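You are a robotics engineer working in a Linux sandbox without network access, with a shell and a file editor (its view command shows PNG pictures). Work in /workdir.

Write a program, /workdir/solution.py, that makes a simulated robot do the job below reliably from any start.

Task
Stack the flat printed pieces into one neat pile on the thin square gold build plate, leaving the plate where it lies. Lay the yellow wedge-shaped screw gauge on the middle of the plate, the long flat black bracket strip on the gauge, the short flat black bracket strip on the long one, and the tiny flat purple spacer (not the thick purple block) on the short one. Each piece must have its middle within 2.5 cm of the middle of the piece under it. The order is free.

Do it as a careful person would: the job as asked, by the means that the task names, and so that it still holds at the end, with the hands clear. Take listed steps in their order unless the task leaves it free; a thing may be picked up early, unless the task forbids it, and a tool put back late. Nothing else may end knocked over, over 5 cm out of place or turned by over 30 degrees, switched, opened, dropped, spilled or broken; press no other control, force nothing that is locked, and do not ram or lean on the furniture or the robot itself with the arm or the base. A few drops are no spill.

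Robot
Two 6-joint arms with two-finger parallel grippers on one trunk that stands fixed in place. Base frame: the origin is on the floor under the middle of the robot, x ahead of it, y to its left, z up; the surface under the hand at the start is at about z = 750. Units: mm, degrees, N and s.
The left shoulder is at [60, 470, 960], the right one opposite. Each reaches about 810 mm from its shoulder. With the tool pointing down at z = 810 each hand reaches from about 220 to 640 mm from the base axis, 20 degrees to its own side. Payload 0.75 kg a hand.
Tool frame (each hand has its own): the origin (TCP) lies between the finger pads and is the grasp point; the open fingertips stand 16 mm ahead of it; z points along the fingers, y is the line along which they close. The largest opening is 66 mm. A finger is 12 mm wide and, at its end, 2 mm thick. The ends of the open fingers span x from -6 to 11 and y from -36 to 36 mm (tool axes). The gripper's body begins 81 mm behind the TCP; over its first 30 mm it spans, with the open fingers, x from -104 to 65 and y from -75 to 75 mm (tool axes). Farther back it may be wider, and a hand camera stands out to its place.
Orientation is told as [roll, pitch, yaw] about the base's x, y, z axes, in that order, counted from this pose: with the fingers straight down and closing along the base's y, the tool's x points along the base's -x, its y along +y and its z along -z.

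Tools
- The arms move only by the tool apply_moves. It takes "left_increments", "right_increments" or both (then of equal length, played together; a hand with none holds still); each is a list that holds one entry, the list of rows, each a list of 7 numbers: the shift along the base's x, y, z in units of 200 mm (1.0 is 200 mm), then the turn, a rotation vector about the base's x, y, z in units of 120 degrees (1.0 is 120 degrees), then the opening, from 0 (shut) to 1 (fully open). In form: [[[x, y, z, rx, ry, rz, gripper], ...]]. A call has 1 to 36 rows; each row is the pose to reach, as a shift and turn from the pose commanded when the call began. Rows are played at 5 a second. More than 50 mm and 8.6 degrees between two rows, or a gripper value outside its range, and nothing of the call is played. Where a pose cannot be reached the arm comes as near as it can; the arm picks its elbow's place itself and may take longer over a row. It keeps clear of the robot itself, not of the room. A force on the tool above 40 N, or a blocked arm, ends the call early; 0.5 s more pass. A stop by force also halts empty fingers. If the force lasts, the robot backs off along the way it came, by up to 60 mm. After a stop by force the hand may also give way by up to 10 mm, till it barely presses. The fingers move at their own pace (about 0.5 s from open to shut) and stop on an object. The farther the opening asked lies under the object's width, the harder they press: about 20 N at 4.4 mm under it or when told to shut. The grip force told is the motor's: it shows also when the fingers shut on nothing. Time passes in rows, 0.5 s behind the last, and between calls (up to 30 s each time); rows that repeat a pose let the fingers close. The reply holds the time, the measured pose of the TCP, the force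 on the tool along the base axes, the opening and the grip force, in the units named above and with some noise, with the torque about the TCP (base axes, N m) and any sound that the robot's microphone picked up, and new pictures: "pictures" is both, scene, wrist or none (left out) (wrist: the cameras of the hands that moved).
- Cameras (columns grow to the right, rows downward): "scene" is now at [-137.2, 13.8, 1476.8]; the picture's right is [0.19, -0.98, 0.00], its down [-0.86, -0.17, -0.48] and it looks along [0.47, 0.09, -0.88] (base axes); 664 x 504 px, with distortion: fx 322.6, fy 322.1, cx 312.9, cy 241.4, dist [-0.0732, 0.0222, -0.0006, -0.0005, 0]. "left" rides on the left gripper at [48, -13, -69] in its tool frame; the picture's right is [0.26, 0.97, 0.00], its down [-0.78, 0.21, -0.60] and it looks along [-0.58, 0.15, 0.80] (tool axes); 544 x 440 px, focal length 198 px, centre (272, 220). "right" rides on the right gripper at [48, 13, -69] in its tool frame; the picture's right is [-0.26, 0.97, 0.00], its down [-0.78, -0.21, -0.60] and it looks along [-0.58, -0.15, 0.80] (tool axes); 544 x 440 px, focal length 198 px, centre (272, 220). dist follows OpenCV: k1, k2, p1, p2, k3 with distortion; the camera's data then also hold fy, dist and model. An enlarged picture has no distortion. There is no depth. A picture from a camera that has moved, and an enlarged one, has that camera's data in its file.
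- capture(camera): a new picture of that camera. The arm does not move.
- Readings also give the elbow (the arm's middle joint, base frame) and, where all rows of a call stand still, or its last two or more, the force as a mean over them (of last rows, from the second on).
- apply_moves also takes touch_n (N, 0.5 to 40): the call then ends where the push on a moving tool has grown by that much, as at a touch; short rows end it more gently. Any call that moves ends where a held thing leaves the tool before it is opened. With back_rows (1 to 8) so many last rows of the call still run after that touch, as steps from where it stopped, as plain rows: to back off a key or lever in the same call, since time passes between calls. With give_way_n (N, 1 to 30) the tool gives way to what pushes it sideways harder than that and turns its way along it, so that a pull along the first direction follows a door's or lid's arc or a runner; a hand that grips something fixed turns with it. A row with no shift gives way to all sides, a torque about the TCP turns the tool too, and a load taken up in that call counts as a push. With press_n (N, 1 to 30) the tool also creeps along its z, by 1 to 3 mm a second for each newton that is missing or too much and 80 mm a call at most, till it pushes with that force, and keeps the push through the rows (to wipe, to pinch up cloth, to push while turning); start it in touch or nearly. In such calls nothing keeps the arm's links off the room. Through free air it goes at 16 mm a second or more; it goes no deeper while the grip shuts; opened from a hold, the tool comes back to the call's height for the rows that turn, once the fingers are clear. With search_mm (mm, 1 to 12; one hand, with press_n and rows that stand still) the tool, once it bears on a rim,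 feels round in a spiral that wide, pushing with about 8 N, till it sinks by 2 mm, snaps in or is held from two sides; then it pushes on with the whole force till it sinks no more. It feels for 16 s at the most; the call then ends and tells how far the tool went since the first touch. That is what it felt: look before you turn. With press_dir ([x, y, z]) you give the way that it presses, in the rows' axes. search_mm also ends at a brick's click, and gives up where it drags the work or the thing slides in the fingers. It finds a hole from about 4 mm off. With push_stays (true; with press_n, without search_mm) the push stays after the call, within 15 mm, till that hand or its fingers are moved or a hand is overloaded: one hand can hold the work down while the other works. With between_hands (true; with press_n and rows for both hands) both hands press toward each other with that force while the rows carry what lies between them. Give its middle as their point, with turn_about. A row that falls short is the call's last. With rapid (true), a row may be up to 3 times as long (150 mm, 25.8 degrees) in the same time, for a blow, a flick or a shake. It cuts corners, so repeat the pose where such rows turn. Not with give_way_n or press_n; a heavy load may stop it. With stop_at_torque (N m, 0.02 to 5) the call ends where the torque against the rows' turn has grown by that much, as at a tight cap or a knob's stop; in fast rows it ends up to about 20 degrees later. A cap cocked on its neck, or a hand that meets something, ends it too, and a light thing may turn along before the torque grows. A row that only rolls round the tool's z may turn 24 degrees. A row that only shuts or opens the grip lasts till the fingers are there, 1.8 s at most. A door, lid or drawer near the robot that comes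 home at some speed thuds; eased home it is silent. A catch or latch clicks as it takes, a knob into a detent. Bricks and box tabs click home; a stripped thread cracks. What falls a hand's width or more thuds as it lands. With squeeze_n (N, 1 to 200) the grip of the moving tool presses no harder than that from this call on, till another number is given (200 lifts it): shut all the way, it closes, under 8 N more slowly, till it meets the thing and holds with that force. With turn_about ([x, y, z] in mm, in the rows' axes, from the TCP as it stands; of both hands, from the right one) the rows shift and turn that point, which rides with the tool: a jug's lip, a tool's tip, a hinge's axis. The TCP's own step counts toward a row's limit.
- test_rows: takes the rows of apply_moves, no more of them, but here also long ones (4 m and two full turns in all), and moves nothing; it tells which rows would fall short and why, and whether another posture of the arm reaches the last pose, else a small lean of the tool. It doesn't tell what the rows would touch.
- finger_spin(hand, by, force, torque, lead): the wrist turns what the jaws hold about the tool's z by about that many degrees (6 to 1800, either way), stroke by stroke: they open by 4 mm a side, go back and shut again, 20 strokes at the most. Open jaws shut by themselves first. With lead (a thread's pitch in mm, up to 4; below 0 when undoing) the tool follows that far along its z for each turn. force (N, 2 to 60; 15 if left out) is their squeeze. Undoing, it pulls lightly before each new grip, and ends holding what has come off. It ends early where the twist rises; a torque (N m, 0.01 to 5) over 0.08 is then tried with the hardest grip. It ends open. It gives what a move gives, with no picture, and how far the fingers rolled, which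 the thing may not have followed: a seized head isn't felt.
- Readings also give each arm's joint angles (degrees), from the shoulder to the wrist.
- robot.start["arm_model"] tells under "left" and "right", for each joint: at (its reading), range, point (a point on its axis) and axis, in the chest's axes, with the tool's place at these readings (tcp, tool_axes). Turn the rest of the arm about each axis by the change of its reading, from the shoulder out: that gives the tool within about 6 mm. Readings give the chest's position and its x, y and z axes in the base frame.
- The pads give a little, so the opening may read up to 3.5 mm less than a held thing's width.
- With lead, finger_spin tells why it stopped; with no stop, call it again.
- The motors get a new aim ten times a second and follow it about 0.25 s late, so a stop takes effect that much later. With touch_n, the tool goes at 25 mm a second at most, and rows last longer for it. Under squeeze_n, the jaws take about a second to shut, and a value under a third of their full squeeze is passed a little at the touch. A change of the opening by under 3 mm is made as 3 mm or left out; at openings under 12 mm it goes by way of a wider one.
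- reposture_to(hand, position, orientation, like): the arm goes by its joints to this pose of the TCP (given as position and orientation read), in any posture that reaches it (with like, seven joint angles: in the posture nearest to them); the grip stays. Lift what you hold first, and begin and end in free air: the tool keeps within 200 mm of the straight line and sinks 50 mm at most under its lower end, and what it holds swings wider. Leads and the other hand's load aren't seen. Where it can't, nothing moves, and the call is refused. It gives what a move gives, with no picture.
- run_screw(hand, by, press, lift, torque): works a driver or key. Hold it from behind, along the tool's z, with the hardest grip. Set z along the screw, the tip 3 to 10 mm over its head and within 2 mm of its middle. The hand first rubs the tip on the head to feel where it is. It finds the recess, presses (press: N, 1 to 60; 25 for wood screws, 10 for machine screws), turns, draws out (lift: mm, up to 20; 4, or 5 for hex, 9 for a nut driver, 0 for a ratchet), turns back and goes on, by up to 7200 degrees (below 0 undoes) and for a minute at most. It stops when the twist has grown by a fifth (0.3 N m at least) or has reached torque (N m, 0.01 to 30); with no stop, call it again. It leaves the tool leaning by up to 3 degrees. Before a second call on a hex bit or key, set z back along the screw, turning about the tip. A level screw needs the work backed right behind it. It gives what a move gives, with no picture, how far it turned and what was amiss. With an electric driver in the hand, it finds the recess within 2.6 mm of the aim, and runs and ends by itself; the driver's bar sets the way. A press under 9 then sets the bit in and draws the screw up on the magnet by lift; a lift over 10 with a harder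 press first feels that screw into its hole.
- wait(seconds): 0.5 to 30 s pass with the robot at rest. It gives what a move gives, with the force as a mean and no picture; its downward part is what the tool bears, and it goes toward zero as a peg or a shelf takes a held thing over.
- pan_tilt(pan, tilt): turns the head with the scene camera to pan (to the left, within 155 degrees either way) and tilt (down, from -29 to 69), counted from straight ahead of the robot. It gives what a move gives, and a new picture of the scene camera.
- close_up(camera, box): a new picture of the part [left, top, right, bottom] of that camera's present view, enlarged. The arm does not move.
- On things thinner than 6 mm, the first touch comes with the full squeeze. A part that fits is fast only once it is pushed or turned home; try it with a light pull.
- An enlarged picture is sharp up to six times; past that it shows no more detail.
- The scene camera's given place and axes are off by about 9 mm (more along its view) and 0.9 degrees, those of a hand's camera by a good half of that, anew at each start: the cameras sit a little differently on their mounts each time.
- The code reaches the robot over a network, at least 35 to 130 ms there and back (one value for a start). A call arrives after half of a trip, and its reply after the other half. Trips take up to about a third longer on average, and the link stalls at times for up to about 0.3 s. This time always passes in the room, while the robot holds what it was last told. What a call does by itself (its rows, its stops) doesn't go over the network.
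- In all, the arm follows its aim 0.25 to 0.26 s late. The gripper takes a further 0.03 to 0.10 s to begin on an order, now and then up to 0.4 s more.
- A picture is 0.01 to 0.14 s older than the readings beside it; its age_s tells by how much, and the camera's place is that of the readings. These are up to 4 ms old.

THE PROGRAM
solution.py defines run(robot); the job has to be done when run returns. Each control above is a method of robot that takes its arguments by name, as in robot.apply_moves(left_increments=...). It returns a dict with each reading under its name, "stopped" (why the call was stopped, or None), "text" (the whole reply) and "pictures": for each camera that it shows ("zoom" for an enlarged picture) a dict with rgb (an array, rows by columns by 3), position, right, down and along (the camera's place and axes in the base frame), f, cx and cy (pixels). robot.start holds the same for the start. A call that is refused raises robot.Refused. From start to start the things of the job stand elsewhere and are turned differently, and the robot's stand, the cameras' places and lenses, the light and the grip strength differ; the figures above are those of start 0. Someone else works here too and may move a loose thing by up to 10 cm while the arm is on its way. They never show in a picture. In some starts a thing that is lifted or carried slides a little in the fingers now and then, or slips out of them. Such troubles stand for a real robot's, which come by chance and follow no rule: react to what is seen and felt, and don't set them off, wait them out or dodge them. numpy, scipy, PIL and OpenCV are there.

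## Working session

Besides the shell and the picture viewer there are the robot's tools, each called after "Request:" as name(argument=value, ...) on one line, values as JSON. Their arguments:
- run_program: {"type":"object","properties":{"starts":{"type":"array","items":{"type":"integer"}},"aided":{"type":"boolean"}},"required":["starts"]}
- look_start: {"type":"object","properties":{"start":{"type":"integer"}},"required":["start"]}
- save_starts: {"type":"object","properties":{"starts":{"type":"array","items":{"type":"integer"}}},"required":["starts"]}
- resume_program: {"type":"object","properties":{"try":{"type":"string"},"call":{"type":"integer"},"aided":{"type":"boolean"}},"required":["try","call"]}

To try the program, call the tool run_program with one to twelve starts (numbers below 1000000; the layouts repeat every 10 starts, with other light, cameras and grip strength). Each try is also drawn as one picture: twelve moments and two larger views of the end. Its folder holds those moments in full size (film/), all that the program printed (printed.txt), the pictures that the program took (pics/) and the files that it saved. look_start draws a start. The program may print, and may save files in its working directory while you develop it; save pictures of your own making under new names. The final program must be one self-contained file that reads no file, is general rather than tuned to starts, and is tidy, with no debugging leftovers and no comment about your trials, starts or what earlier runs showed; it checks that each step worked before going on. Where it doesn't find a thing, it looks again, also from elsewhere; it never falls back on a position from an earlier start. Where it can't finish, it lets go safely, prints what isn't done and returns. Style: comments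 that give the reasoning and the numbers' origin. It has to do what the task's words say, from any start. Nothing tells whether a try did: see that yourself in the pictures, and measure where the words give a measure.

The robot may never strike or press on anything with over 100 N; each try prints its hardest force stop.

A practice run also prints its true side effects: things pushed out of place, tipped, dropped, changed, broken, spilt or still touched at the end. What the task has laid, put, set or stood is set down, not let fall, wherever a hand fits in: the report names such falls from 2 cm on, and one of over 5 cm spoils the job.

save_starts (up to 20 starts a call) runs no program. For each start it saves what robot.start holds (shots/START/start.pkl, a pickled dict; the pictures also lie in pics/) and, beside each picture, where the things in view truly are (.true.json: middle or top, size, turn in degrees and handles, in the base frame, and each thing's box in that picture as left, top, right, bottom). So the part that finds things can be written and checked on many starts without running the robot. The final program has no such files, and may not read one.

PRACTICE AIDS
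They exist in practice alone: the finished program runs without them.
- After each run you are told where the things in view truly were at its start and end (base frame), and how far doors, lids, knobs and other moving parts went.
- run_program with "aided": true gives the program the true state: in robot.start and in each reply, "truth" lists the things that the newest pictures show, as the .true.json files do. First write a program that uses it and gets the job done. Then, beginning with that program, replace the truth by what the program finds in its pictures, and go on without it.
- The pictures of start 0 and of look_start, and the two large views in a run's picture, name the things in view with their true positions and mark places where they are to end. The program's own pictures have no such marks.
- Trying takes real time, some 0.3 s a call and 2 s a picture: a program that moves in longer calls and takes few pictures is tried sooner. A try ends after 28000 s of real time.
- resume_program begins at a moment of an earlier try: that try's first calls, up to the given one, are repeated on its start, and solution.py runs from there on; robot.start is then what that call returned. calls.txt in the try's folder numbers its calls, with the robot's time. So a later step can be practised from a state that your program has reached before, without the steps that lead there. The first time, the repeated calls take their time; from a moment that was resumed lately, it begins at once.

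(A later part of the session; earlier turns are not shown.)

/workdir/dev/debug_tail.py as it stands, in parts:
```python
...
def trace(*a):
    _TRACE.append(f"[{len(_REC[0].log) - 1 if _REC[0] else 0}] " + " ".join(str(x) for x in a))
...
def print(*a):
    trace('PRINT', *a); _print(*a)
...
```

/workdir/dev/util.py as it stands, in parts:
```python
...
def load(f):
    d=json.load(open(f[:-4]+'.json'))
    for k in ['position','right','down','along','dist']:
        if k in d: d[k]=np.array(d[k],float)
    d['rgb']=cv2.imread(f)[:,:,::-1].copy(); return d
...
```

```bash
cd /workdir/dev; cat evw.py build.py debug_tail.py e4.py ev.py fd.py; python3 - <<'E'
import pickle, numpy as np
d=pickle.load(open('evw.pkl','rb'))
print(d[0])
E
```

```text
exec(open('fd.py').read())
from multiprocessing import Pool
SHORT.sure=LONG.sure=-1
def groups(t,P,spot,z):
    plan=Plan(P,middle(spot),t.radius+10,z+t.thickness,.35); fld=plan.field(t.measure)
    r=t.find(P,middle(spot),8,z,spot.yaw,6,1.0)
    if not r or r.quality==0: return None
    inv=plan.sample(plan.seen.astype(np.float32), to_bench(r.spot, t.points))
    return r.spot,np.bincount(t.groups,t.agreement(plan,fld,r.spot))/(np.bincount(t.groups,inv)+1e-6)
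def one(run):
    out=[]; fs=finds(run); snap=pickle.load(open(f'/workdir/runs/{run}/snap.pkl','rb')); seen=set()
    rb=Fake(); rb.start=loadlog(run)[0][2]; job=Job(rb)
    calls=sorted({f['call'] for f in fs if len(f['pics'])>1 and f['name']==SPACER.name})
    for call in calls:
        f=[f for f in fs if f['call']==call and f['name']==SPACER.name][0]
        nxt=[g for g in fs if g['call']>=call][-1] if call==calls[-1] else f
        key=str([np.round(np.array(f['truth'][t.name][0])/6).tolist() for t in (LONG,SHORT) if t.name in f['truth']])
        if key in seen: continue
        seen.add(key)
        st=snap[min(k for k in snap if k>=call)] if call<=max(snap) else snap[max(snap)]
        job.bench_z=st['bench_z']; job.order=[NAMES[n] for n in st['order']]; job.spots={NAMES[n]:Spot(*p) for n,p in st['spots'].items()}
        P0=[Picture(*p[:3]) for p in f['pics']]
        for t in (SHORT,LONG):
            tr=f['truth'].get(t.name)
            if not tr: continue
            P=job.uncovered(t,P0)
            plan=Plan(P,BENCH_MIDDLE,BENCH_REACH+t.radius,job.bench_z+2+t.thickness,t.step); fld=plan.field(t.measure)
            b=int(t.radius/t.step); al=np.zeros(fld.shape,bool); al[b:-b,b:-b]=True
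            ys=np.degrees(3*t.step/t.radius)
            for k,c in enumerate(t.candidates(plan,fld,np.arange(-90,90,ys),al,8)):
                g=groups(t,P,c,job.base_z(t,c))
                if g is None: continue
                d=np.linalg.norm(middle(g[0])-tr[0][:2]); 
                out.append((t.name,run,call,k,d,abs(wrap(g[0].yaw-tr[1],180)),tr[0][2],tr[2],tuple(g[0]),g[1],len([o for o in job.above(t) if overlap(job.outline(o),to_bench(g[0],t.outline))])))
    return out
runs=[r.split('/')[-1] for r in sorted(glob.glob('/workdir/runs/01[4-6]*'))]
with Pool(2) as p: res=sum(p.map(one,runs,1),[])
pickle.dump(res,open('evw.pkl','wb')); print(len(res))
import sys,re
parts=['p0_head','p1_geometry','p2_shapes','p3_arm','p4_calib','p5_job']
src=[open(f'/workdir/dev/{p}.py').read().strip('\n') for p in parts]
s=src[0]+'\n\n'+'\n\n\n'.join(src[1:])+'\n'
if 'final' in sys.argv:
    s=''.join(l for l in s.splitlines(True) if not l.lstrip().startswith('trace('))
    assert 'trace' not in s
else:
    s+='\n\n'+open('/workdir/dev/debug_tail.py').read()
for a in sys.argv[1:]:
    if '=' in a:
        k,v=a.split('='); s=re.sub(rf'^{k} = .*$',f'{k} = {v}',s,flags=re.M)
open('/workdir/solution.py','w').write(s); compile(s,'solution.py','exec'); print(len(s.splitlines()),'lines')
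import pickle, time, traceback
np.set_printoptions(suppress=True, linewidth=220, precision=2)
_TRACE = []
_REC = [None]
def trace(*a):
    _TRACE.append(f"[{len(_REC[0].log) - 1 if _REC[0] else 0}] " + " ".join(str(x) for x in a))
class Rec:
    def __init__(s, robot):
        s._r = robot; s.log = [('start', {}, robot.start)]; s.start = robot.start; s.Refused = robot.Refused; s.last = {}
    def __getattr__(s, n):
        f = getattr(s._r, n)
        def call(**kw):
            j = _JOB[0]
            if j: _SNAP[len(s.log) - 1] = dict(arms=[(a.offsets, a.mount, a.command, a.grip, a.lead.copy(), None, a.parked) for a in j.arms], bench_z=j.bench_z, scene_mount=j.scene_mount, calibrated=j.calibrated, order=[t.name for t in j.order], homes={t.name: tuple(p) for t, p in j.homes.items()}, spots={t.name: tuple(p) for t, p in j.spots.items()})
            r = f(**kw); s.log.append((n, kw, r))
            if r.get('stopped'): trace('STOPPED', r['stopped'])
            t = r.get('truth')
            if t:
                for x in (t.get('things', t) if isinstance(t, dict) else t):
                    if x['name'] in [p.name for p in PILE]:
                        v = (x['centre'], x.get('yaw'), x.get('tilt'), x.get('foot_top_z'))
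                        if s.last.get(x['name']) != v: trace('   TRUTH', x['name'], *v)
                        s.last[x['name']] = v
            return r
        return call
RESUME = None
EXPERIMENT = None
_JOB = [None]; _SNAP = {}
_init = Job.__init__
def _job_init(job, robot):
    if RESUME:
        log = pickle.load(open(f'/workdir/runs/{RESUME[0]}/log.pkl', 'rb')); st = pickle.load(open(f'/workdir/runs/{RESUME[0]}/snap.pkl', 'rb'))[RESUME[1]]
        now = robot.start; robot.start = log[0][2]; robot.log[0] = log[0]
    _init(job, robot); _JOB[0] = job
    if RESUME:
        last = [r for n, k, r in log[:RESUME[1] + 1] if 'clock' in r][-1]
        for a, v in zip(job.arms, st['arms']):
            a.offsets, a.mount, a.command, a.grip, a.lead, _, a.parked = v[:7]; a.take_reply(now if 'clock' in now else last)
        job.bench_z, job.scene_mount, job.calibrated = st['bench_z'], st['scene_mount'], st['calibrated']
        names = {t.name: t for t in PILE}; job.order = [names[n] for n in st['order']]; job.homes = {names[n]: Spot(*p) for n, p in st['homes'].items()}; job.spots = {names[n]: Spot(*p) for n, p in st['spots'].items()}
Job.__init__ = _job_init
_FINDS = []
def _wrap(cls):
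    f = cls.find
    def find(self, pictures, *a, **kw):
        r = f(self, pictures, *a, **kw)
        rec = _REC[0]
        _FINDS.append(dict(call=len(rec.log) - 1, name=self.name, pics=[(p.data, p.place, p.axes, np.packbits(p.hidden)) for p in pictures], a=a, kw=kw, r=r and (tuple(r.spot), r.quality), truth=dict(rec.last)))
        return r
    cls.find = find
_wrap(Thing); _wrap(Spacer)
_run = run
if EXPERIMENT: exec(open(f'/workdir/dev/{EXPERIMENT}.py').read())
_print = print
def print(*a):
    trace('PRINT', *a); _print(*a)
def run(robot):
    robot = _REC[0] = Rec(robot)
    t0 = time.time()
    try: _run(robot)
    except Exception: trace(traceback.format_exc()); _print(traceback.format_exc()[-600:])
    finally:
        trace('real time', round(time.time() - t0), 'clock', [r['clock'] for n, k, r in robot.log if 'clock' in r][-1])
        open('trace.txt', 'w').write("\n".join(_TRACE) + "\n")
        pickle.dump(robot.log, open('log.pkl', 'wb')); pickle.dump(_SNAP, open('snap.pkl', 'wb')); pickle.dump(_FINDS, open('finds.pkl', 'wb'))
_put = Job.put
_dropped = set()
def _put_drop(job, grip, goal):
    thing, arm = grip.thing, grip.arm
    if thing not in _dropped:
        _dropped.add(thing)
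        rng = np.random.default_rng(int(abs(arm.robot.start['pictures']['scene']['position'][0]) * 1000) + len(_dropped))
        g = job.as_brought(grip, goal)
        off = heading(rng.uniform(0, 360)) * rng.uniform(6, 24)
        g = Spot(g.x + off[0], g.y + off[1], g.yaw + rng.uniform(-15, 15))
        tips, axes = job.hand_pose(grip, g, job.bench_z + 27)
        arm.move(arm.within_reach(tips, axes), axes)
        trace('DROP', thing.name, np.round(off, 1))
        try: arm.set_grip(grip.width + 8)
        finally: job.taken_at = None
        raise Trouble('test drop')
    return _put(job, grip, goal)
Job.put = _put_drop
import sys,re
run=sys.argv[1]; lo=int(sys.argv[2]) if len(sys.argv)>2 else 0; hi=int(sys.argv[3]) if len(sys.argv)>3 else 9999
pend={}
for l in open(f'/workdir/runs/{run}/trace.txt'):
    m=re.match(r'\[(\d+)\] (.*)',l)
    if not m: print(l.rstrip()[:150]); continue
    c=int(m[1]); t=re.sub(r'np.float64|array|flat bracket|screw |purple |gold build |[()]|\.0(?=[,\] ]|$)','',m[2]); t=re.sub(r'\s+',' ',t).strip().replace('[ ','[')
    if not lo<=c<=hi: continue
    if t.startswith('TRUTH'): pend[t.split()[1]]=t[6:]; continue
    if re.match(r'again|anywhere|shut|eased \[|PRINT|grip|retry|DROP|note',t):
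        if t.startswith('again') and ' 12 ' in t and 'None' not in t:
            n=re.findall(r'\[([^\]]*)\]',t); a,b=[list(map(float,x.replace(',',' ').split())) for x in n[:2]]
            if abs(a[0]-b[0])+abs(a[1]-b[1])<3: continue
        if pend and not t.startswith('grip'): print('      T',' | '.join(pend.values())); pend={}
        print(c,t.replace('Taking a new look: ','')[:110])
exec(open('/workdir/dev/off.py').read())
import glob
NAMES={t.name:t for t in PILE}
class U(pickle.Unpickler):
    def find_class(s,m,n):
        return globals()[n] if n in('Spot','Sighting') else super().find_class(m,n)
def finds(run): return U(open(f'/workdir/runs/{run}/finds.pkl','rb')).load()
def pics_of(f):
    out=[]
    for data,place,axes,hid in f['pics']:
        p=Picture(data,place,axes); p.hidden=np.unpackbits(hid)[:p.hidden.size].reshape(p.hidden.shape); out.append(p)
    return out
def redo(f): return NAMES[f['name']].find(pics_of(f),*f['a'],**f['kw'])
def planview(f,centre=None,half=70,step=.35,z=None):
    t=NAMES[f['name']]; c=f['a'][0] if centre is None else centre
    plan=Plan(pics_of(f),c,half,(z or f['a'][2])+t.thickness,step)
    rgb=np.stack([plan.field(lambda r,s,st,k=k:r[...,k]).real for k in (2,1,0)],-1)
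    return plan,np.clip(rgb,0,255).astype(np.uint8)
def label(im,s): im=np.ascontiguousarray(im); cv2.putText(im,s,(3,14),0,.5,(0,255,0)); return im
('short flat bracket', '014_start20', 41, 0, np.float64(7.51938673721931), np.float64(0.06012434533576538), 751.0, 0, (np.float64(397.36972101218214), np.float64(282.5072210121821), np.float64(-0.06012434533575842)), array([0.98241286, 0.91221783, 0.98770604, 0.95265521, 0.78154771,
       0.78690122]), 0)
```

```bash
cd /workdir/dev; python3 - <<'E'
import pickle, numpy as np
np.set_printoptions(precision=2,suppress=True,linewidth=200)
d=pickle.load(open('evw.pkl','rb'))
def q(m,forg): 
    s=np.sort(m); return (s.mean()+s[forg])/2
for name in ('short flat bracket','long flat bracket'):
    print(name)
    T=[x for x in d if x[0]==name and x[4]<12 and x[5]<10]
    F=[x for x in d if x[0]==name and x[4]>15]
    T.sort(key=lambda x:q(x[9],0))
    print(' true',len(T))
    for x in T[:14]: print('  ',x[1][4:],x[2],x[3],round(x[4]),x[6],x[7],x[9],round(q(x[9],0),2),round(q(x[9],1),2),x[10])
    F.sort(key=lambda x:-q(x[9],0))
    print(' false',len(F))
    for x in F[:10]: print('  ',x[1][4:],x[2],x[3],round(x[4]),np.round(x[8]),x[9],round(q(x[9],0),2),round(q(x[9],1),2),x[10])
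    F.sort(key=lambda x:-q(x[9],1))
    print(' false forgiven',len(F))
    for x in F[:8]: print('  ',x[1][4:],x[2],x[3],round(x[4]),np.round(x[8]),x[9],round(q(x[9],0),2),round(q(x[9],1),2),x[10])
    # cases without a true candidate
    keys={(x[1],x[2]) for x in d if x[0]==name}
    print(' no true cand',sorted(keys-{(x[1],x[2]) for x in T}))
E
```

```text
short flat bracket
 true 36
   start36 616 3 7 763.0 90 [0.68 0.19 0.86 0.21 0.4  0.51] 0.33 0.34 0
   start25 235 7 5 758.0 0 [0.93 0.69 0.3  0.93 0.52 0.49] 0.48 0.57 1
   start22 232 0 1 758.0 0 [0.91 0.69 0.82 0.86 0.3  0.48] 0.49 0.58 0
   start20 236 0 5 758.0 0 [0.96 0.65 0.83 0.84 0.42 0.36] 0.52 0.55 0
   start31 228 0 4 758.0 0 [0.96 0.39 0.78 0.93 0.71 0.52] 0.55 0.62 0
   start9 180 0 5 758.0 0 [0.91 0.7  0.74 0.92 0.53 0.45] 0.58 0.62 0
   start30 237 2 4 758.0 1 [0.87 0.74 0.9  0.91 0.46 0.73] 0.61 0.75 1
   start36 335 0 2 752.0 0 [0.82 0.9  0.96 0.93 0.61 0.49] 0.64 0.7 0
   start27 181 0 2 752.0 0 [0.93 0.81 0.95 0.87 0.49 0.71] 0.64 0.75 0
   start38 243 0 6 758.0 0 [0.87 0.64 0.78 0.93 0.71 0.57] 0.66 0.7 0
   start36 396 0 2 752.0 0 [0.9  0.92 0.96 0.95 0.62 0.55] 0.68 0.72 0
   start36 470 0 2 752.0 0 [0.96 0.94 0.91 0.94 0.59 0.56] 0.69 0.7 0
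   start36 269 0 2 752.0 0 [0.87 0.91 0.96 0.92 0.58 0.6 ] 0.69 0.7 0
   start36 302 0 2 752.0 0 [0.88 0.93 0.97 0.94 0.59 0.59] 0.7 0.7 0
 false 171
   start38 243 1 48 [497. -45. -18.] [0.61 0.95 0.71 0.79 0.16 0.75] 0.41 0.63 0
   start25 41 4 248 [380. 372.  -1.] [0.93 0.84 0.56 0.18 0.22 0.24] 0.34 0.36 0
   start38 324 0 36 [498. -43. -18.] [0.56 0.94 0.66 0.63 0.07 0.69] 0.33 0.58 0
   start31 190 2 210 [361. 337.  87.] [0.36 0.92 0.18 0.96 0.25 0.21] 0.33 0.34 0
   start25 235 1 373 [380. 373.  -0.] [0.89 0.9  0.6  0.17 0.12 0.25] 0.3 0.33 0
   start31 366 4 440 [360. 337. -90.] [0.18 0.97 0.18 0.92 0.16 0.25] 0.3 0.31 0
   start31 443 6 438 [361. 337. -91.] [0.15 0.97 0.39 0.95 0.09 0.29] 0.28 0.31 0
   start9 180 6 453 [ 610. -396.  -84.] [0.59 0.58 0.79 0.14 0.13 0.33] 0.28 0.28 0
   start36 113 5 593 [ 550. -376.   72.] [0.71 0.63 0.26 0.37 0.18 0.15] 0.27 0.28 0
   start31 366 1 446 [388. 337. -91.] [0.07 0.96 0.53 0.96 0.15 0.08] 0.27 0.27 0
 false forgiven 171
   start38 243 1 48 [497. -45. -18.] [0.61 0.95 0.71 0.79 0.16 0.75] 0.41 0.63 0
   start38 324 0 36 [498. -43. -18.] [0.56 0.94 0.66 0.63 0.07 0.69] 0.33 0.58 0
   start33 110 3 178 [574. 147. -84.] [-0.03  0.83  0.94  0.37  0.37  0.38] 0.22 0.42 0
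   start20 236 3 31 [304.   2. -30.] [ 0.82 -0.17  0.7   0.94  0.7   0.23] 0.19 0.39 0
   start30 41 7 703 [ 621. -380.  -88.] [ 0.96  0.99 -0.23  0.9   0.29  0.21] 0.15 0.37 0
   start33 41 7 177 [573. 147. -86.] [-0.11  0.91  0.95  0.36  0.28  0.31] 0.17 0.36 0
   start25 41 4 248 [380. 372.  -1.] [0.93 0.84 0.56 0.18 0.22 0.24] 0.34 0.36 0
   start31 190 2 210 [361. 337.  87.] [0.36 0.92 0.18 0.96 0.25 0.21] 0.33 0.34 0
 no true cand [('014_start23', 214), ('015_start24', 254), ('015_start27', 274), ('016_start31', 366), ('016_start31', 443), ('016_start38', 324)]
long flat bracket
 true 51
   start31 366 5 4 754.0 177 [0.83 0.75 0.48 0.57 0.05 0.46] 0.28 0.49 0
   start31 443 4 2 755.0 180 [0.63 0.77 0.77 0.88 0.27 0.05] 0.31 0.42 0
   start31 228 1 4 755.0 0 [0.77 0.93 0.7  0.87 0.11 0.32] 0.36 0.47 0
   start31 366 0 3 754.0 177 [0.94 0.84 0.87 0.19 0.49 0.64] 0.42 0.57 0
   start33 110 0 5 755.0 0 [0.52 0.83 0.84 0.9  0.48 0.27] 0.46 0.56 0
   start36 113 0 5 754.0 14 [0.9  0.82 0.69 0.76 0.3  0.46] 0.48 0.56 0
   start31 190 4 2 755.0 0 [0.86 0.94 0.7  0.89 0.25 0.65] 0.48 0.68 0
   start31 190 0 2 755.0 0 [0.86 0.94 0.7  0.89 0.25 0.65] 0.48 0.68 0
   start31 443 3 2 755.0 180 [0.76 0.92 0.68 0.89 0.31 0.54] 0.5 0.61 0
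   start31 443 0 2 755.0 180 [0.77 0.93 0.79 0.9  0.3  0.48] 0.5 0.59 0
   start36 148 0 4 754.0 11 [0.94 0.87 0.74 0.82 0.35 0.43] 0.52 0.56 0
   start36 148 6 4 754.0 11 [0.94 0.87 0.74 0.82 0.35 0.43] 0.52 0.56 0
   start25 235 2 6 755.0 0 [0.35 0.93 0.63 0.91 0.65 0.73] 0.52 0.66 2
   start9 180 3 4 755.0 0 [0.42 0.93 0.4  0.86 0.59 0.71] 0.52 0.54 1
 false 44
   start31 228 4 38 [ 343. -103.  -53.] [0.47 0.19 0.29 0.81 0.6  0.24] 0.31 0.33 0
   start38 324 2 403 [400. 370.  -1.] [0.91 0.97 0.49 0.38 0.14 0.11] 0.3 0.32 0
   start20 105 4 693 [379. 424.  -2.] [0.67 0.83 0.72 0.12 0.19 0.12] 0.28 0.28 0
   start33 110 3 252 [437. 197.   0.] [0.31 0.55 0.29 0.78 0.73 0.07] 0.26 0.37 0
   start9 180 1 134 [255.  23.  89.] [0.02 0.99 0.8  0.92 0.06 0.15] 0.25 0.28 0
   start9 180 4 134 [255.  23. -91.] [0.8  0.92 0.02 0.99 0.15 0.06] 0.25 0.28 0
   start31 228 2 445 [371. 369.  -0.] [0.35 0.99 0.54 0.26 0.12 0.11] 0.25 0.26 0
   start36 302 7 460 [381. 412.  -2.] [0.14 0.96 0.87 0.1  0.12 0.1 ] 0.24 0.24 0
   start31 366 2 529 [371. 369.  -0.] [0.36 0.98 0.52 0.23 0.12 0.09] 0.24 0.25 0
   start31 190 2 445 [371. 369.  -0.] [0.34 0.99 0.53 0.23 0.08 0.12] 0.23 0.25 0
 false forgiven 44
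   start33 110 3 252 [437. 197.   0.] [0.31 0.55 0.29 0.78 0.73 0.07] 0.26 0.37 0
   start31 228 4 38 [ 343. -103.  -53.] [0.47 0.19 0.29 0.81 0.6  0.24] 0.31 0.33 0
   start38 324 2 403 [400. 370.  -1.] [0.91 0.97 0.49 0.38 0.14 0.11] 0.3 0.32 0
   start38 41 7 534 [400. 371.  -0.] [ 0.85  0.94  0.6   0.38  0.13 -0.06] 0.2 0.3 0
   start33 110 6 338 [568. 180. -84.] [-0.01  0.92  0.81  0.5   0.38  0.14] 0.22 0.3 0
   start33 41 7 498 [568. 180. -84.] [-0.01  0.91  0.82  0.52  0.39  0.12] 0.22 0.29 0
   start38 243 1 404 [400. 370.  -1.] [ 0.91  0.97  0.5   0.45  0.09 -0.04] 0.22 0.29 0
   start20 236 3 440 [386. 423.   0.] [ 0.92  0.98  0.7   0.12  0.11 -0.02] 0.22 0.29 0
 no true cand []
```

```bash
cd /workdir; ls runs | tail -12; python3 dev/ev.py 016_start36 41 700 | cut -c1-170 | head -120
```

```text
014_start20
014_start22
014_start23
014_start9
015_start24
015_start25
015_start27
015_start30
016_start31
016_start33
016_start36
016_start38
41 anywhere spacer [237.2, -203.8, -90. ], 0.98
41 anywhere short [430.1, 202.8, -0.4], 0.84
41 anywhere long [348.9, -189.2, -0.3], 0.85
41 anywhere gauge [271.3, 229.5, -90.5], 0.85
41 grip gauge left [-15.1 -6.8 9. ] [23.8 6. 0. -81.2 -87.1]
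43 again gauge 25 [271.2 229.5 -90.2] 749 -> [271.2, 230.1, -90.5], 0.86
43 grip gauge left [-15.1 -6.8 9. ] [23.8 6. 0. -81.5 -87.1]
      T gauge [274, 230, 752] -90 0 [750, 753]
57 shut 24.4 25.1 [0.1 -1. 0.6]
      T gauge [304, -53, 772] -96 1 [769, 774]
62 again plate 8 [332.1 -44.9 -97.1] 749 -> [332.8, -40.8, -100.2], 0.78
      T gauge [334, -53, 779] -93 0 [777, 781]
63 DROP gauge [1. -14.]
      T gauge [334, -53, 753] -92 0 [751, 754]
64 PRINT test drop.
75 anywhere gauge [328.7, -53.3, -93. ], 0.85
75 grip long right [0. 0. 0.] [15.5 6. 0. -0.5 96.1]
77 again long 25 [348.9 -189.2 -0.5] 749 -> [349.4, -189.7, -0.5], 0.76
77 grip long right [0. 0. 0.] [15.5 6. 0. -0.5 96.1]
      T long [347, -188, 751] 0 0 [750, 753]
94 shut 15.1 25.4 [1.4 0.4 -1.2]
      T long [291, -49, 779] 97 1 [777, 781]
100 again gauge 8 [328. -53.2 -92.9] 750 -> [328.4, -53. , -92.4], 0.85
      T long [340, -51, 779] 109 1 [777, 781]
101 DROP long [15.3 2.2]
      T long [345, -49, 754] 112 14 [751, 757]
102 PRINT test drop.
113 anywhere long [350.5, -50.2, -69.1], 0.6
113 grip long right [0. 0. 180.] [15.5 6. 0. 111.1 96.2]
115 again long 25 [349.6 -50.2 -68.9] 750 -> [348.2, -49.2, -68.7], 0.67
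115 grip long right [0. 0. 180.] [15.5 6. 0. 111.3 96.2]
      T gauge [339, -50, 753] -93 0 [751, 754] | long [357, -45, 754] 106 2 [751, 757] | plate [330, -41, 751] 173 0 [750, 751]
130 shut 0 19.2 [1.9 2.1 2.8]
      T long [358, -45, 754] 106 11 [751, 757]
136 PRINT the fingers did not close on the long .
148 again long 12 [348.4 -49.3 -68.9] 750 -> [361.4, -45.4, -73.8], 0.5
148 again gauge 12 [328.4 -53.2 -92.8] 750 -> [333.9, -49.5, -93.4], 0.88
148 grip long right [0. 0. 0.] [15.5 6. 0. -73.8 -84.4]
150 again long 25 [361.4 -45.4 -73.8] 750 -> [360.4, -45.6, -74.3], 0.76
150 grip long right [0. 0. 0.] [15.5 4.5 0. -74.3 -84.4]
      T plate [334, -39, 751] 173 0 [750, 751] | long [358, -44, 755] 106 15 [751, 758] | gauge [343, -48, 753] -94 0 [751, 754]
166 shut 14.6 24.3 [0.8 0.1 -1.6]
      T long [300, -61, 785] 96 15 [782, 789]
172 again gauge 8 [333.9 -49.5 -93.4] 750 -> [338.8, -53.6, -93.7], 0.8
      T long [332, -47, 758] 96 15 [754, 761] | gauge [344, -47, 753] -94 0 [751, 754]
189 eased [0.8 1.7 -1.1] 14.6
      T long [332, -46, 755] 95 0 [754, 757]
193 again long 15 [333.9 -49.5 -84.4] 753 -> [335.2, -46.6, -85.1], 0.51
193 grip short left [-8. 0. 0.] [12.5 6. 3. -0.3 -85.1]
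198 again short 25 [429.9 202.7 -0.3] 749 -> [429.6, 202.7, -0.4], 0.84
198 grip short left [-8. 0. 0.] [12.5 6. 3. -0.4 -85.1]
      T short [425, 202, 751] 0 0 [750, 753]
215 shut 12 24.9 [1.9 -1.8 0.2]
      T short [371, 89, 751] -38 0 [750, 752]
220 PRINT the left arm was stopped: stopped in row 10 left hand: the held thing left the tool; the commanded pose 
232 anywhere short [376. , 88.5, -38.9], 0.85
232 again gauge 12 [333.9 -49.5 -93.4] 750 -> [336.7, -46.8, -93.7], 0.82
232 again plate 12 [332.4 -45. -96.9] 749 -> [336.9, -43.4, -97.1], 0.86
232 grip short left [-8. 0. 0.] [12.5 6. 3. -38.7 -85.3]
234 again short 25 [376. 88.5 -38.7] 749 -> [376. , 88.4, -38.6], 0.87
234 grip short left [-8. 0. 0.] [12.5 6. 3. -38.6 -85.3]
      T short [372, 90, 751] -38 0 [750, 753]
249 shut 11.8 24.6 [2. -0.2 0.2]
      T short [300, -56, 778] -85 1 [777, 780]
256 again long 8 [335.4 -46.9 -85.3] 753 -> [335.2, -46.6, -85.2], 0.63
      T short [318, -31, 778] -90 0 [777, 779]
257 DROP short [-15.3 14.2]
      T long [333, -46, 755] 95 0 [754, 757] | short [311, -29, 752] -99 0 [751, 754]
258 PRINT test drop.
269 anywhere short [313.7, -29.5, 80.9], 0.67
269 grip short right [-8. 0. 0.] [12.5 4.5 0. 80.6 94.1]
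271 again short 25 [313.1 -29.3 80.6] 750 -> [314. , -29.7, 81.2], 0.53
271 grip short right [-8. 0. 0.] [12.5 3. 0. 81.2 94.1]
      T gauge [338, -45, 753] -94 0 [751, 754] | long [329, -45, 755] 96 0 [754, 757] | short [306, -29, 752] -92 0 [751, 754]
285 shut 0 19.3 [2.4 -0.3 1.5]
290 PRINT the fingers did not close on the short .
302 again short 12 [314.1 -29.7 81.1] 750 -> [308. , -28.8, 87.1], 0.71
302 again long 12 [335.8 -46.8 -85.9] 753 -> [331.9, -45.1, -84.7], 0.67
302 again gauge 12 [337. -46.9 -94.1] 750 -> [331.7, -44.9, -93.2], 0.87
302 grip short right [-8. 0. 0.] [12.5 4.5 0. 87.1 95.3]
304 again short 25 [308. -28.8 87.1] 750 -> [308.9, -28.9, 87. ], 0.58
304 grip short right [-8. 0. 0.] [12.5 3. 0. 87. 95.3]
      T gauge [333, -43, 753] -93 0 [751, 754] | plate [335, -39, 751] 173 0 [750, 751] | long [324, -43, 755] 97 0 [754, 757] | short [300, -28, 752] -92 0 [751, 754]
319 shut 0 19.4 [2.7 1.9 1.7]
323 PRINT the fingers did not close on the short .
335 again short 12 [309. -28.7 86.9] 750 -> [302.5, -27.9, 87.5], 0.7
335 again long 12 [331.9 -45.1 -84.7] 753 -> [326.6, -43.2, -84.2], 0.64
335 again gauge 12 [331.7 -44.9 -93.2] 750 -> [326.6, -43. , -92.5], 0.89
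335 grip short right [-8. 0. 180.] [12.5 4.5 0. -92.5 -84.2]
337 again short 25 [302.5 -27.9 87.5] 750 -> [302.8, -28.3, 87.6], 0.71
337 grip short right [-8. 0. 180.] [12.5 4.5 0. -92.4 -84.2]
      T long [318, -43, 755] 97 0 [754, 757] | gauge [325, -43, 753] -92 0 [751, 754] | short [291, -27, 752] -93 0 [751, 754]
350 shut 0 18.7 [1.1 0.6 1.7]
354 PRINT the fingers did not close on the short .
366 again short 12 [302.8 -28.2 87.6] 750 -> [293.1, -27.5, 86.4], 0.72
366 again long 12 [326.6 -43.2 -84.2] 753 -> [321.1, -43.4, -83.9], 0.72
366 again gauge 12 [326.6 -43. -92.5] 750 -> [318.3, -43.3, -91.8], 0.86
366 grip short left [0. 0. 180.] [12.5 6. 0. -93.6 -0.4]
368 again short 25 [293.1 -27.5 86.4] 750 -> [293.8, -27.3, 86.1], 0.75
368 grip short left [0. 0. 180.] [12.5 6. 0. -93.9 -0.4]
      T gauge [316, -43, 753] -90 0 [751, 754] | long [309, -43, 755] 96 0 [754, 757] | short [282, -27, 752] -93 0 [751, 754]
381 shut 0 19.8 [-0.4 1.9 2.4]
      T gauge [316, -42, 753] -90 0 [751, 754]
384 PRINT the fingers did not close on the short .
396 again short 12 [293.6 -27.4 86. ] 750 -> [284.1, -27.4, 87. ], 0.72
396 again long 12 [321.1 -43.4 -83.9] 753 -> [312.3, -42.8, -85.1], 0.68
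396 again gauge 12 [318.3 -43.3 -91.8] 750 -> [310.2, -42.3, -90.6], 0.82
396 grip long right [0. 0. 180.] [15.5 6. 0. 94.9 -0.3]
398 again long 25 [312.3 -42.8 -85.1] 753 -> [312.4, -42.7, -84.9], 0.39
398 grip long right [0. 0. 180.] [15.5 6. 0. 95.1 -0.3]
      T long [309, -42, 756] 96 1 [754, 757] | gauge [319, -42, 753] -91 0 [751, 754]
414 shut 14.8 25.2 [-0.6 -1.2 -1.5]
      T long [349, -186, 752] 0 0 [751, 753]
434 eased [1.7 2.1 0.2] 14.8
      T long [350, -186, 751] 0 0 [750, 752]
438 again long 15 [348.9 -189.2 179.7] 749 -> [352. , -186.9, 179.7], 0.8
438 grip gauge right [0.7 -4.3 189. ] [28.8 6. 0. 98.4 102.8]
441 again gauge 25 [310.2 -42.3 -90.6] 750 -> [314.2, -41.8, -91.4], 0.87
441 grip gauge right [0.7 -4.3 189. ] [28.8 6. 0. 97.6 102.8]
      T short [275, -26, 752] -80 0 [751, 754] | gauge [322, -41, 753] -94 0 [751, 754]
```

```bash
cd /workdir; python3 - <<'E'
import glob,re,numpy as np
rows=[]
for f in sorted(glob.glob('runs/01[4-6]*/trace.txt')):
    prev=None
    for l in open(f):
        m=re.match(r'\[(\d+)\] down \[(.*?)\] \[(.*?)\]',l)
        if m:
            p=np.array(m[2].split(),float); F=np.array(m[3].split(','),float)
            c=int(m[1]); sunk=prev[1]-p[2] if prev and prev[0]==c-1 else np.nan
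            rows.append((f[5:16],c,p[2],sunk,F[2])); prev=(c,p[2])
a=np.array([r[2:] for r in rows]); print(len(a)); print(np.percentile(a[:,2],[0,5,50,95,99,100]))
for r in sorted(rows,key=lambda r:-r[4])[:15]: print(r)
E
```

```text
491
[-4.8   2.75  4.9   6.45  8.3  23.9 ]
('016_start36', 600, np.float64(10.7), np.float64(0.20000000000000107), np.float64(23.9))
('016_start36', 599, np.float64(10.9), np.float64(0.0), np.float64(19.0))
('016_start36', 598, np.float64(10.9), np.float64(0.09999999999999964), np.float64(15.9))
('016_start36', 597, np.float64(11.0), np.float64(-0.1999999999999993), np.float64(11.9))
('016_start36', 603, np.float64(11.4), np.float64(0.0), np.float64(11.9))
('016_start38', 299, np.float64(6.4), np.float64(1.2999999999999998), np.float64(7.9))
('015_start24', 109, np.float64(13.9), nan, np.float64(7.4))
('015_start27', 111, np.float64(8.9), np.float64(4.799999999999999), np.float64(7.1))
('015_start30', 194, np.float64(9.6), np.float64(4.6), np.float64(7.1))
('016_start36', 49, np.float64(5.1), np.float64(2.1000000000000005), np.float64(7.1))
('014_start20', 245, np.float64(3.7), np.float64(1.5999999999999996), np.float64(7.0))
('014_start20', 256, np.float64(8.0), np.float64(2.1999999999999993), np.float64(6.9))
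('014_start20', 112, np.float64(7.2), np.float64(3.3999999999999995), np.float64(6.8))
('015_start27', 113, np.float64(5.8), np.float64(1.2999999999999998), np.float64(6.8))
('015_start27', 152, np.float64(14.0), nan, np.float64(6.8))
```

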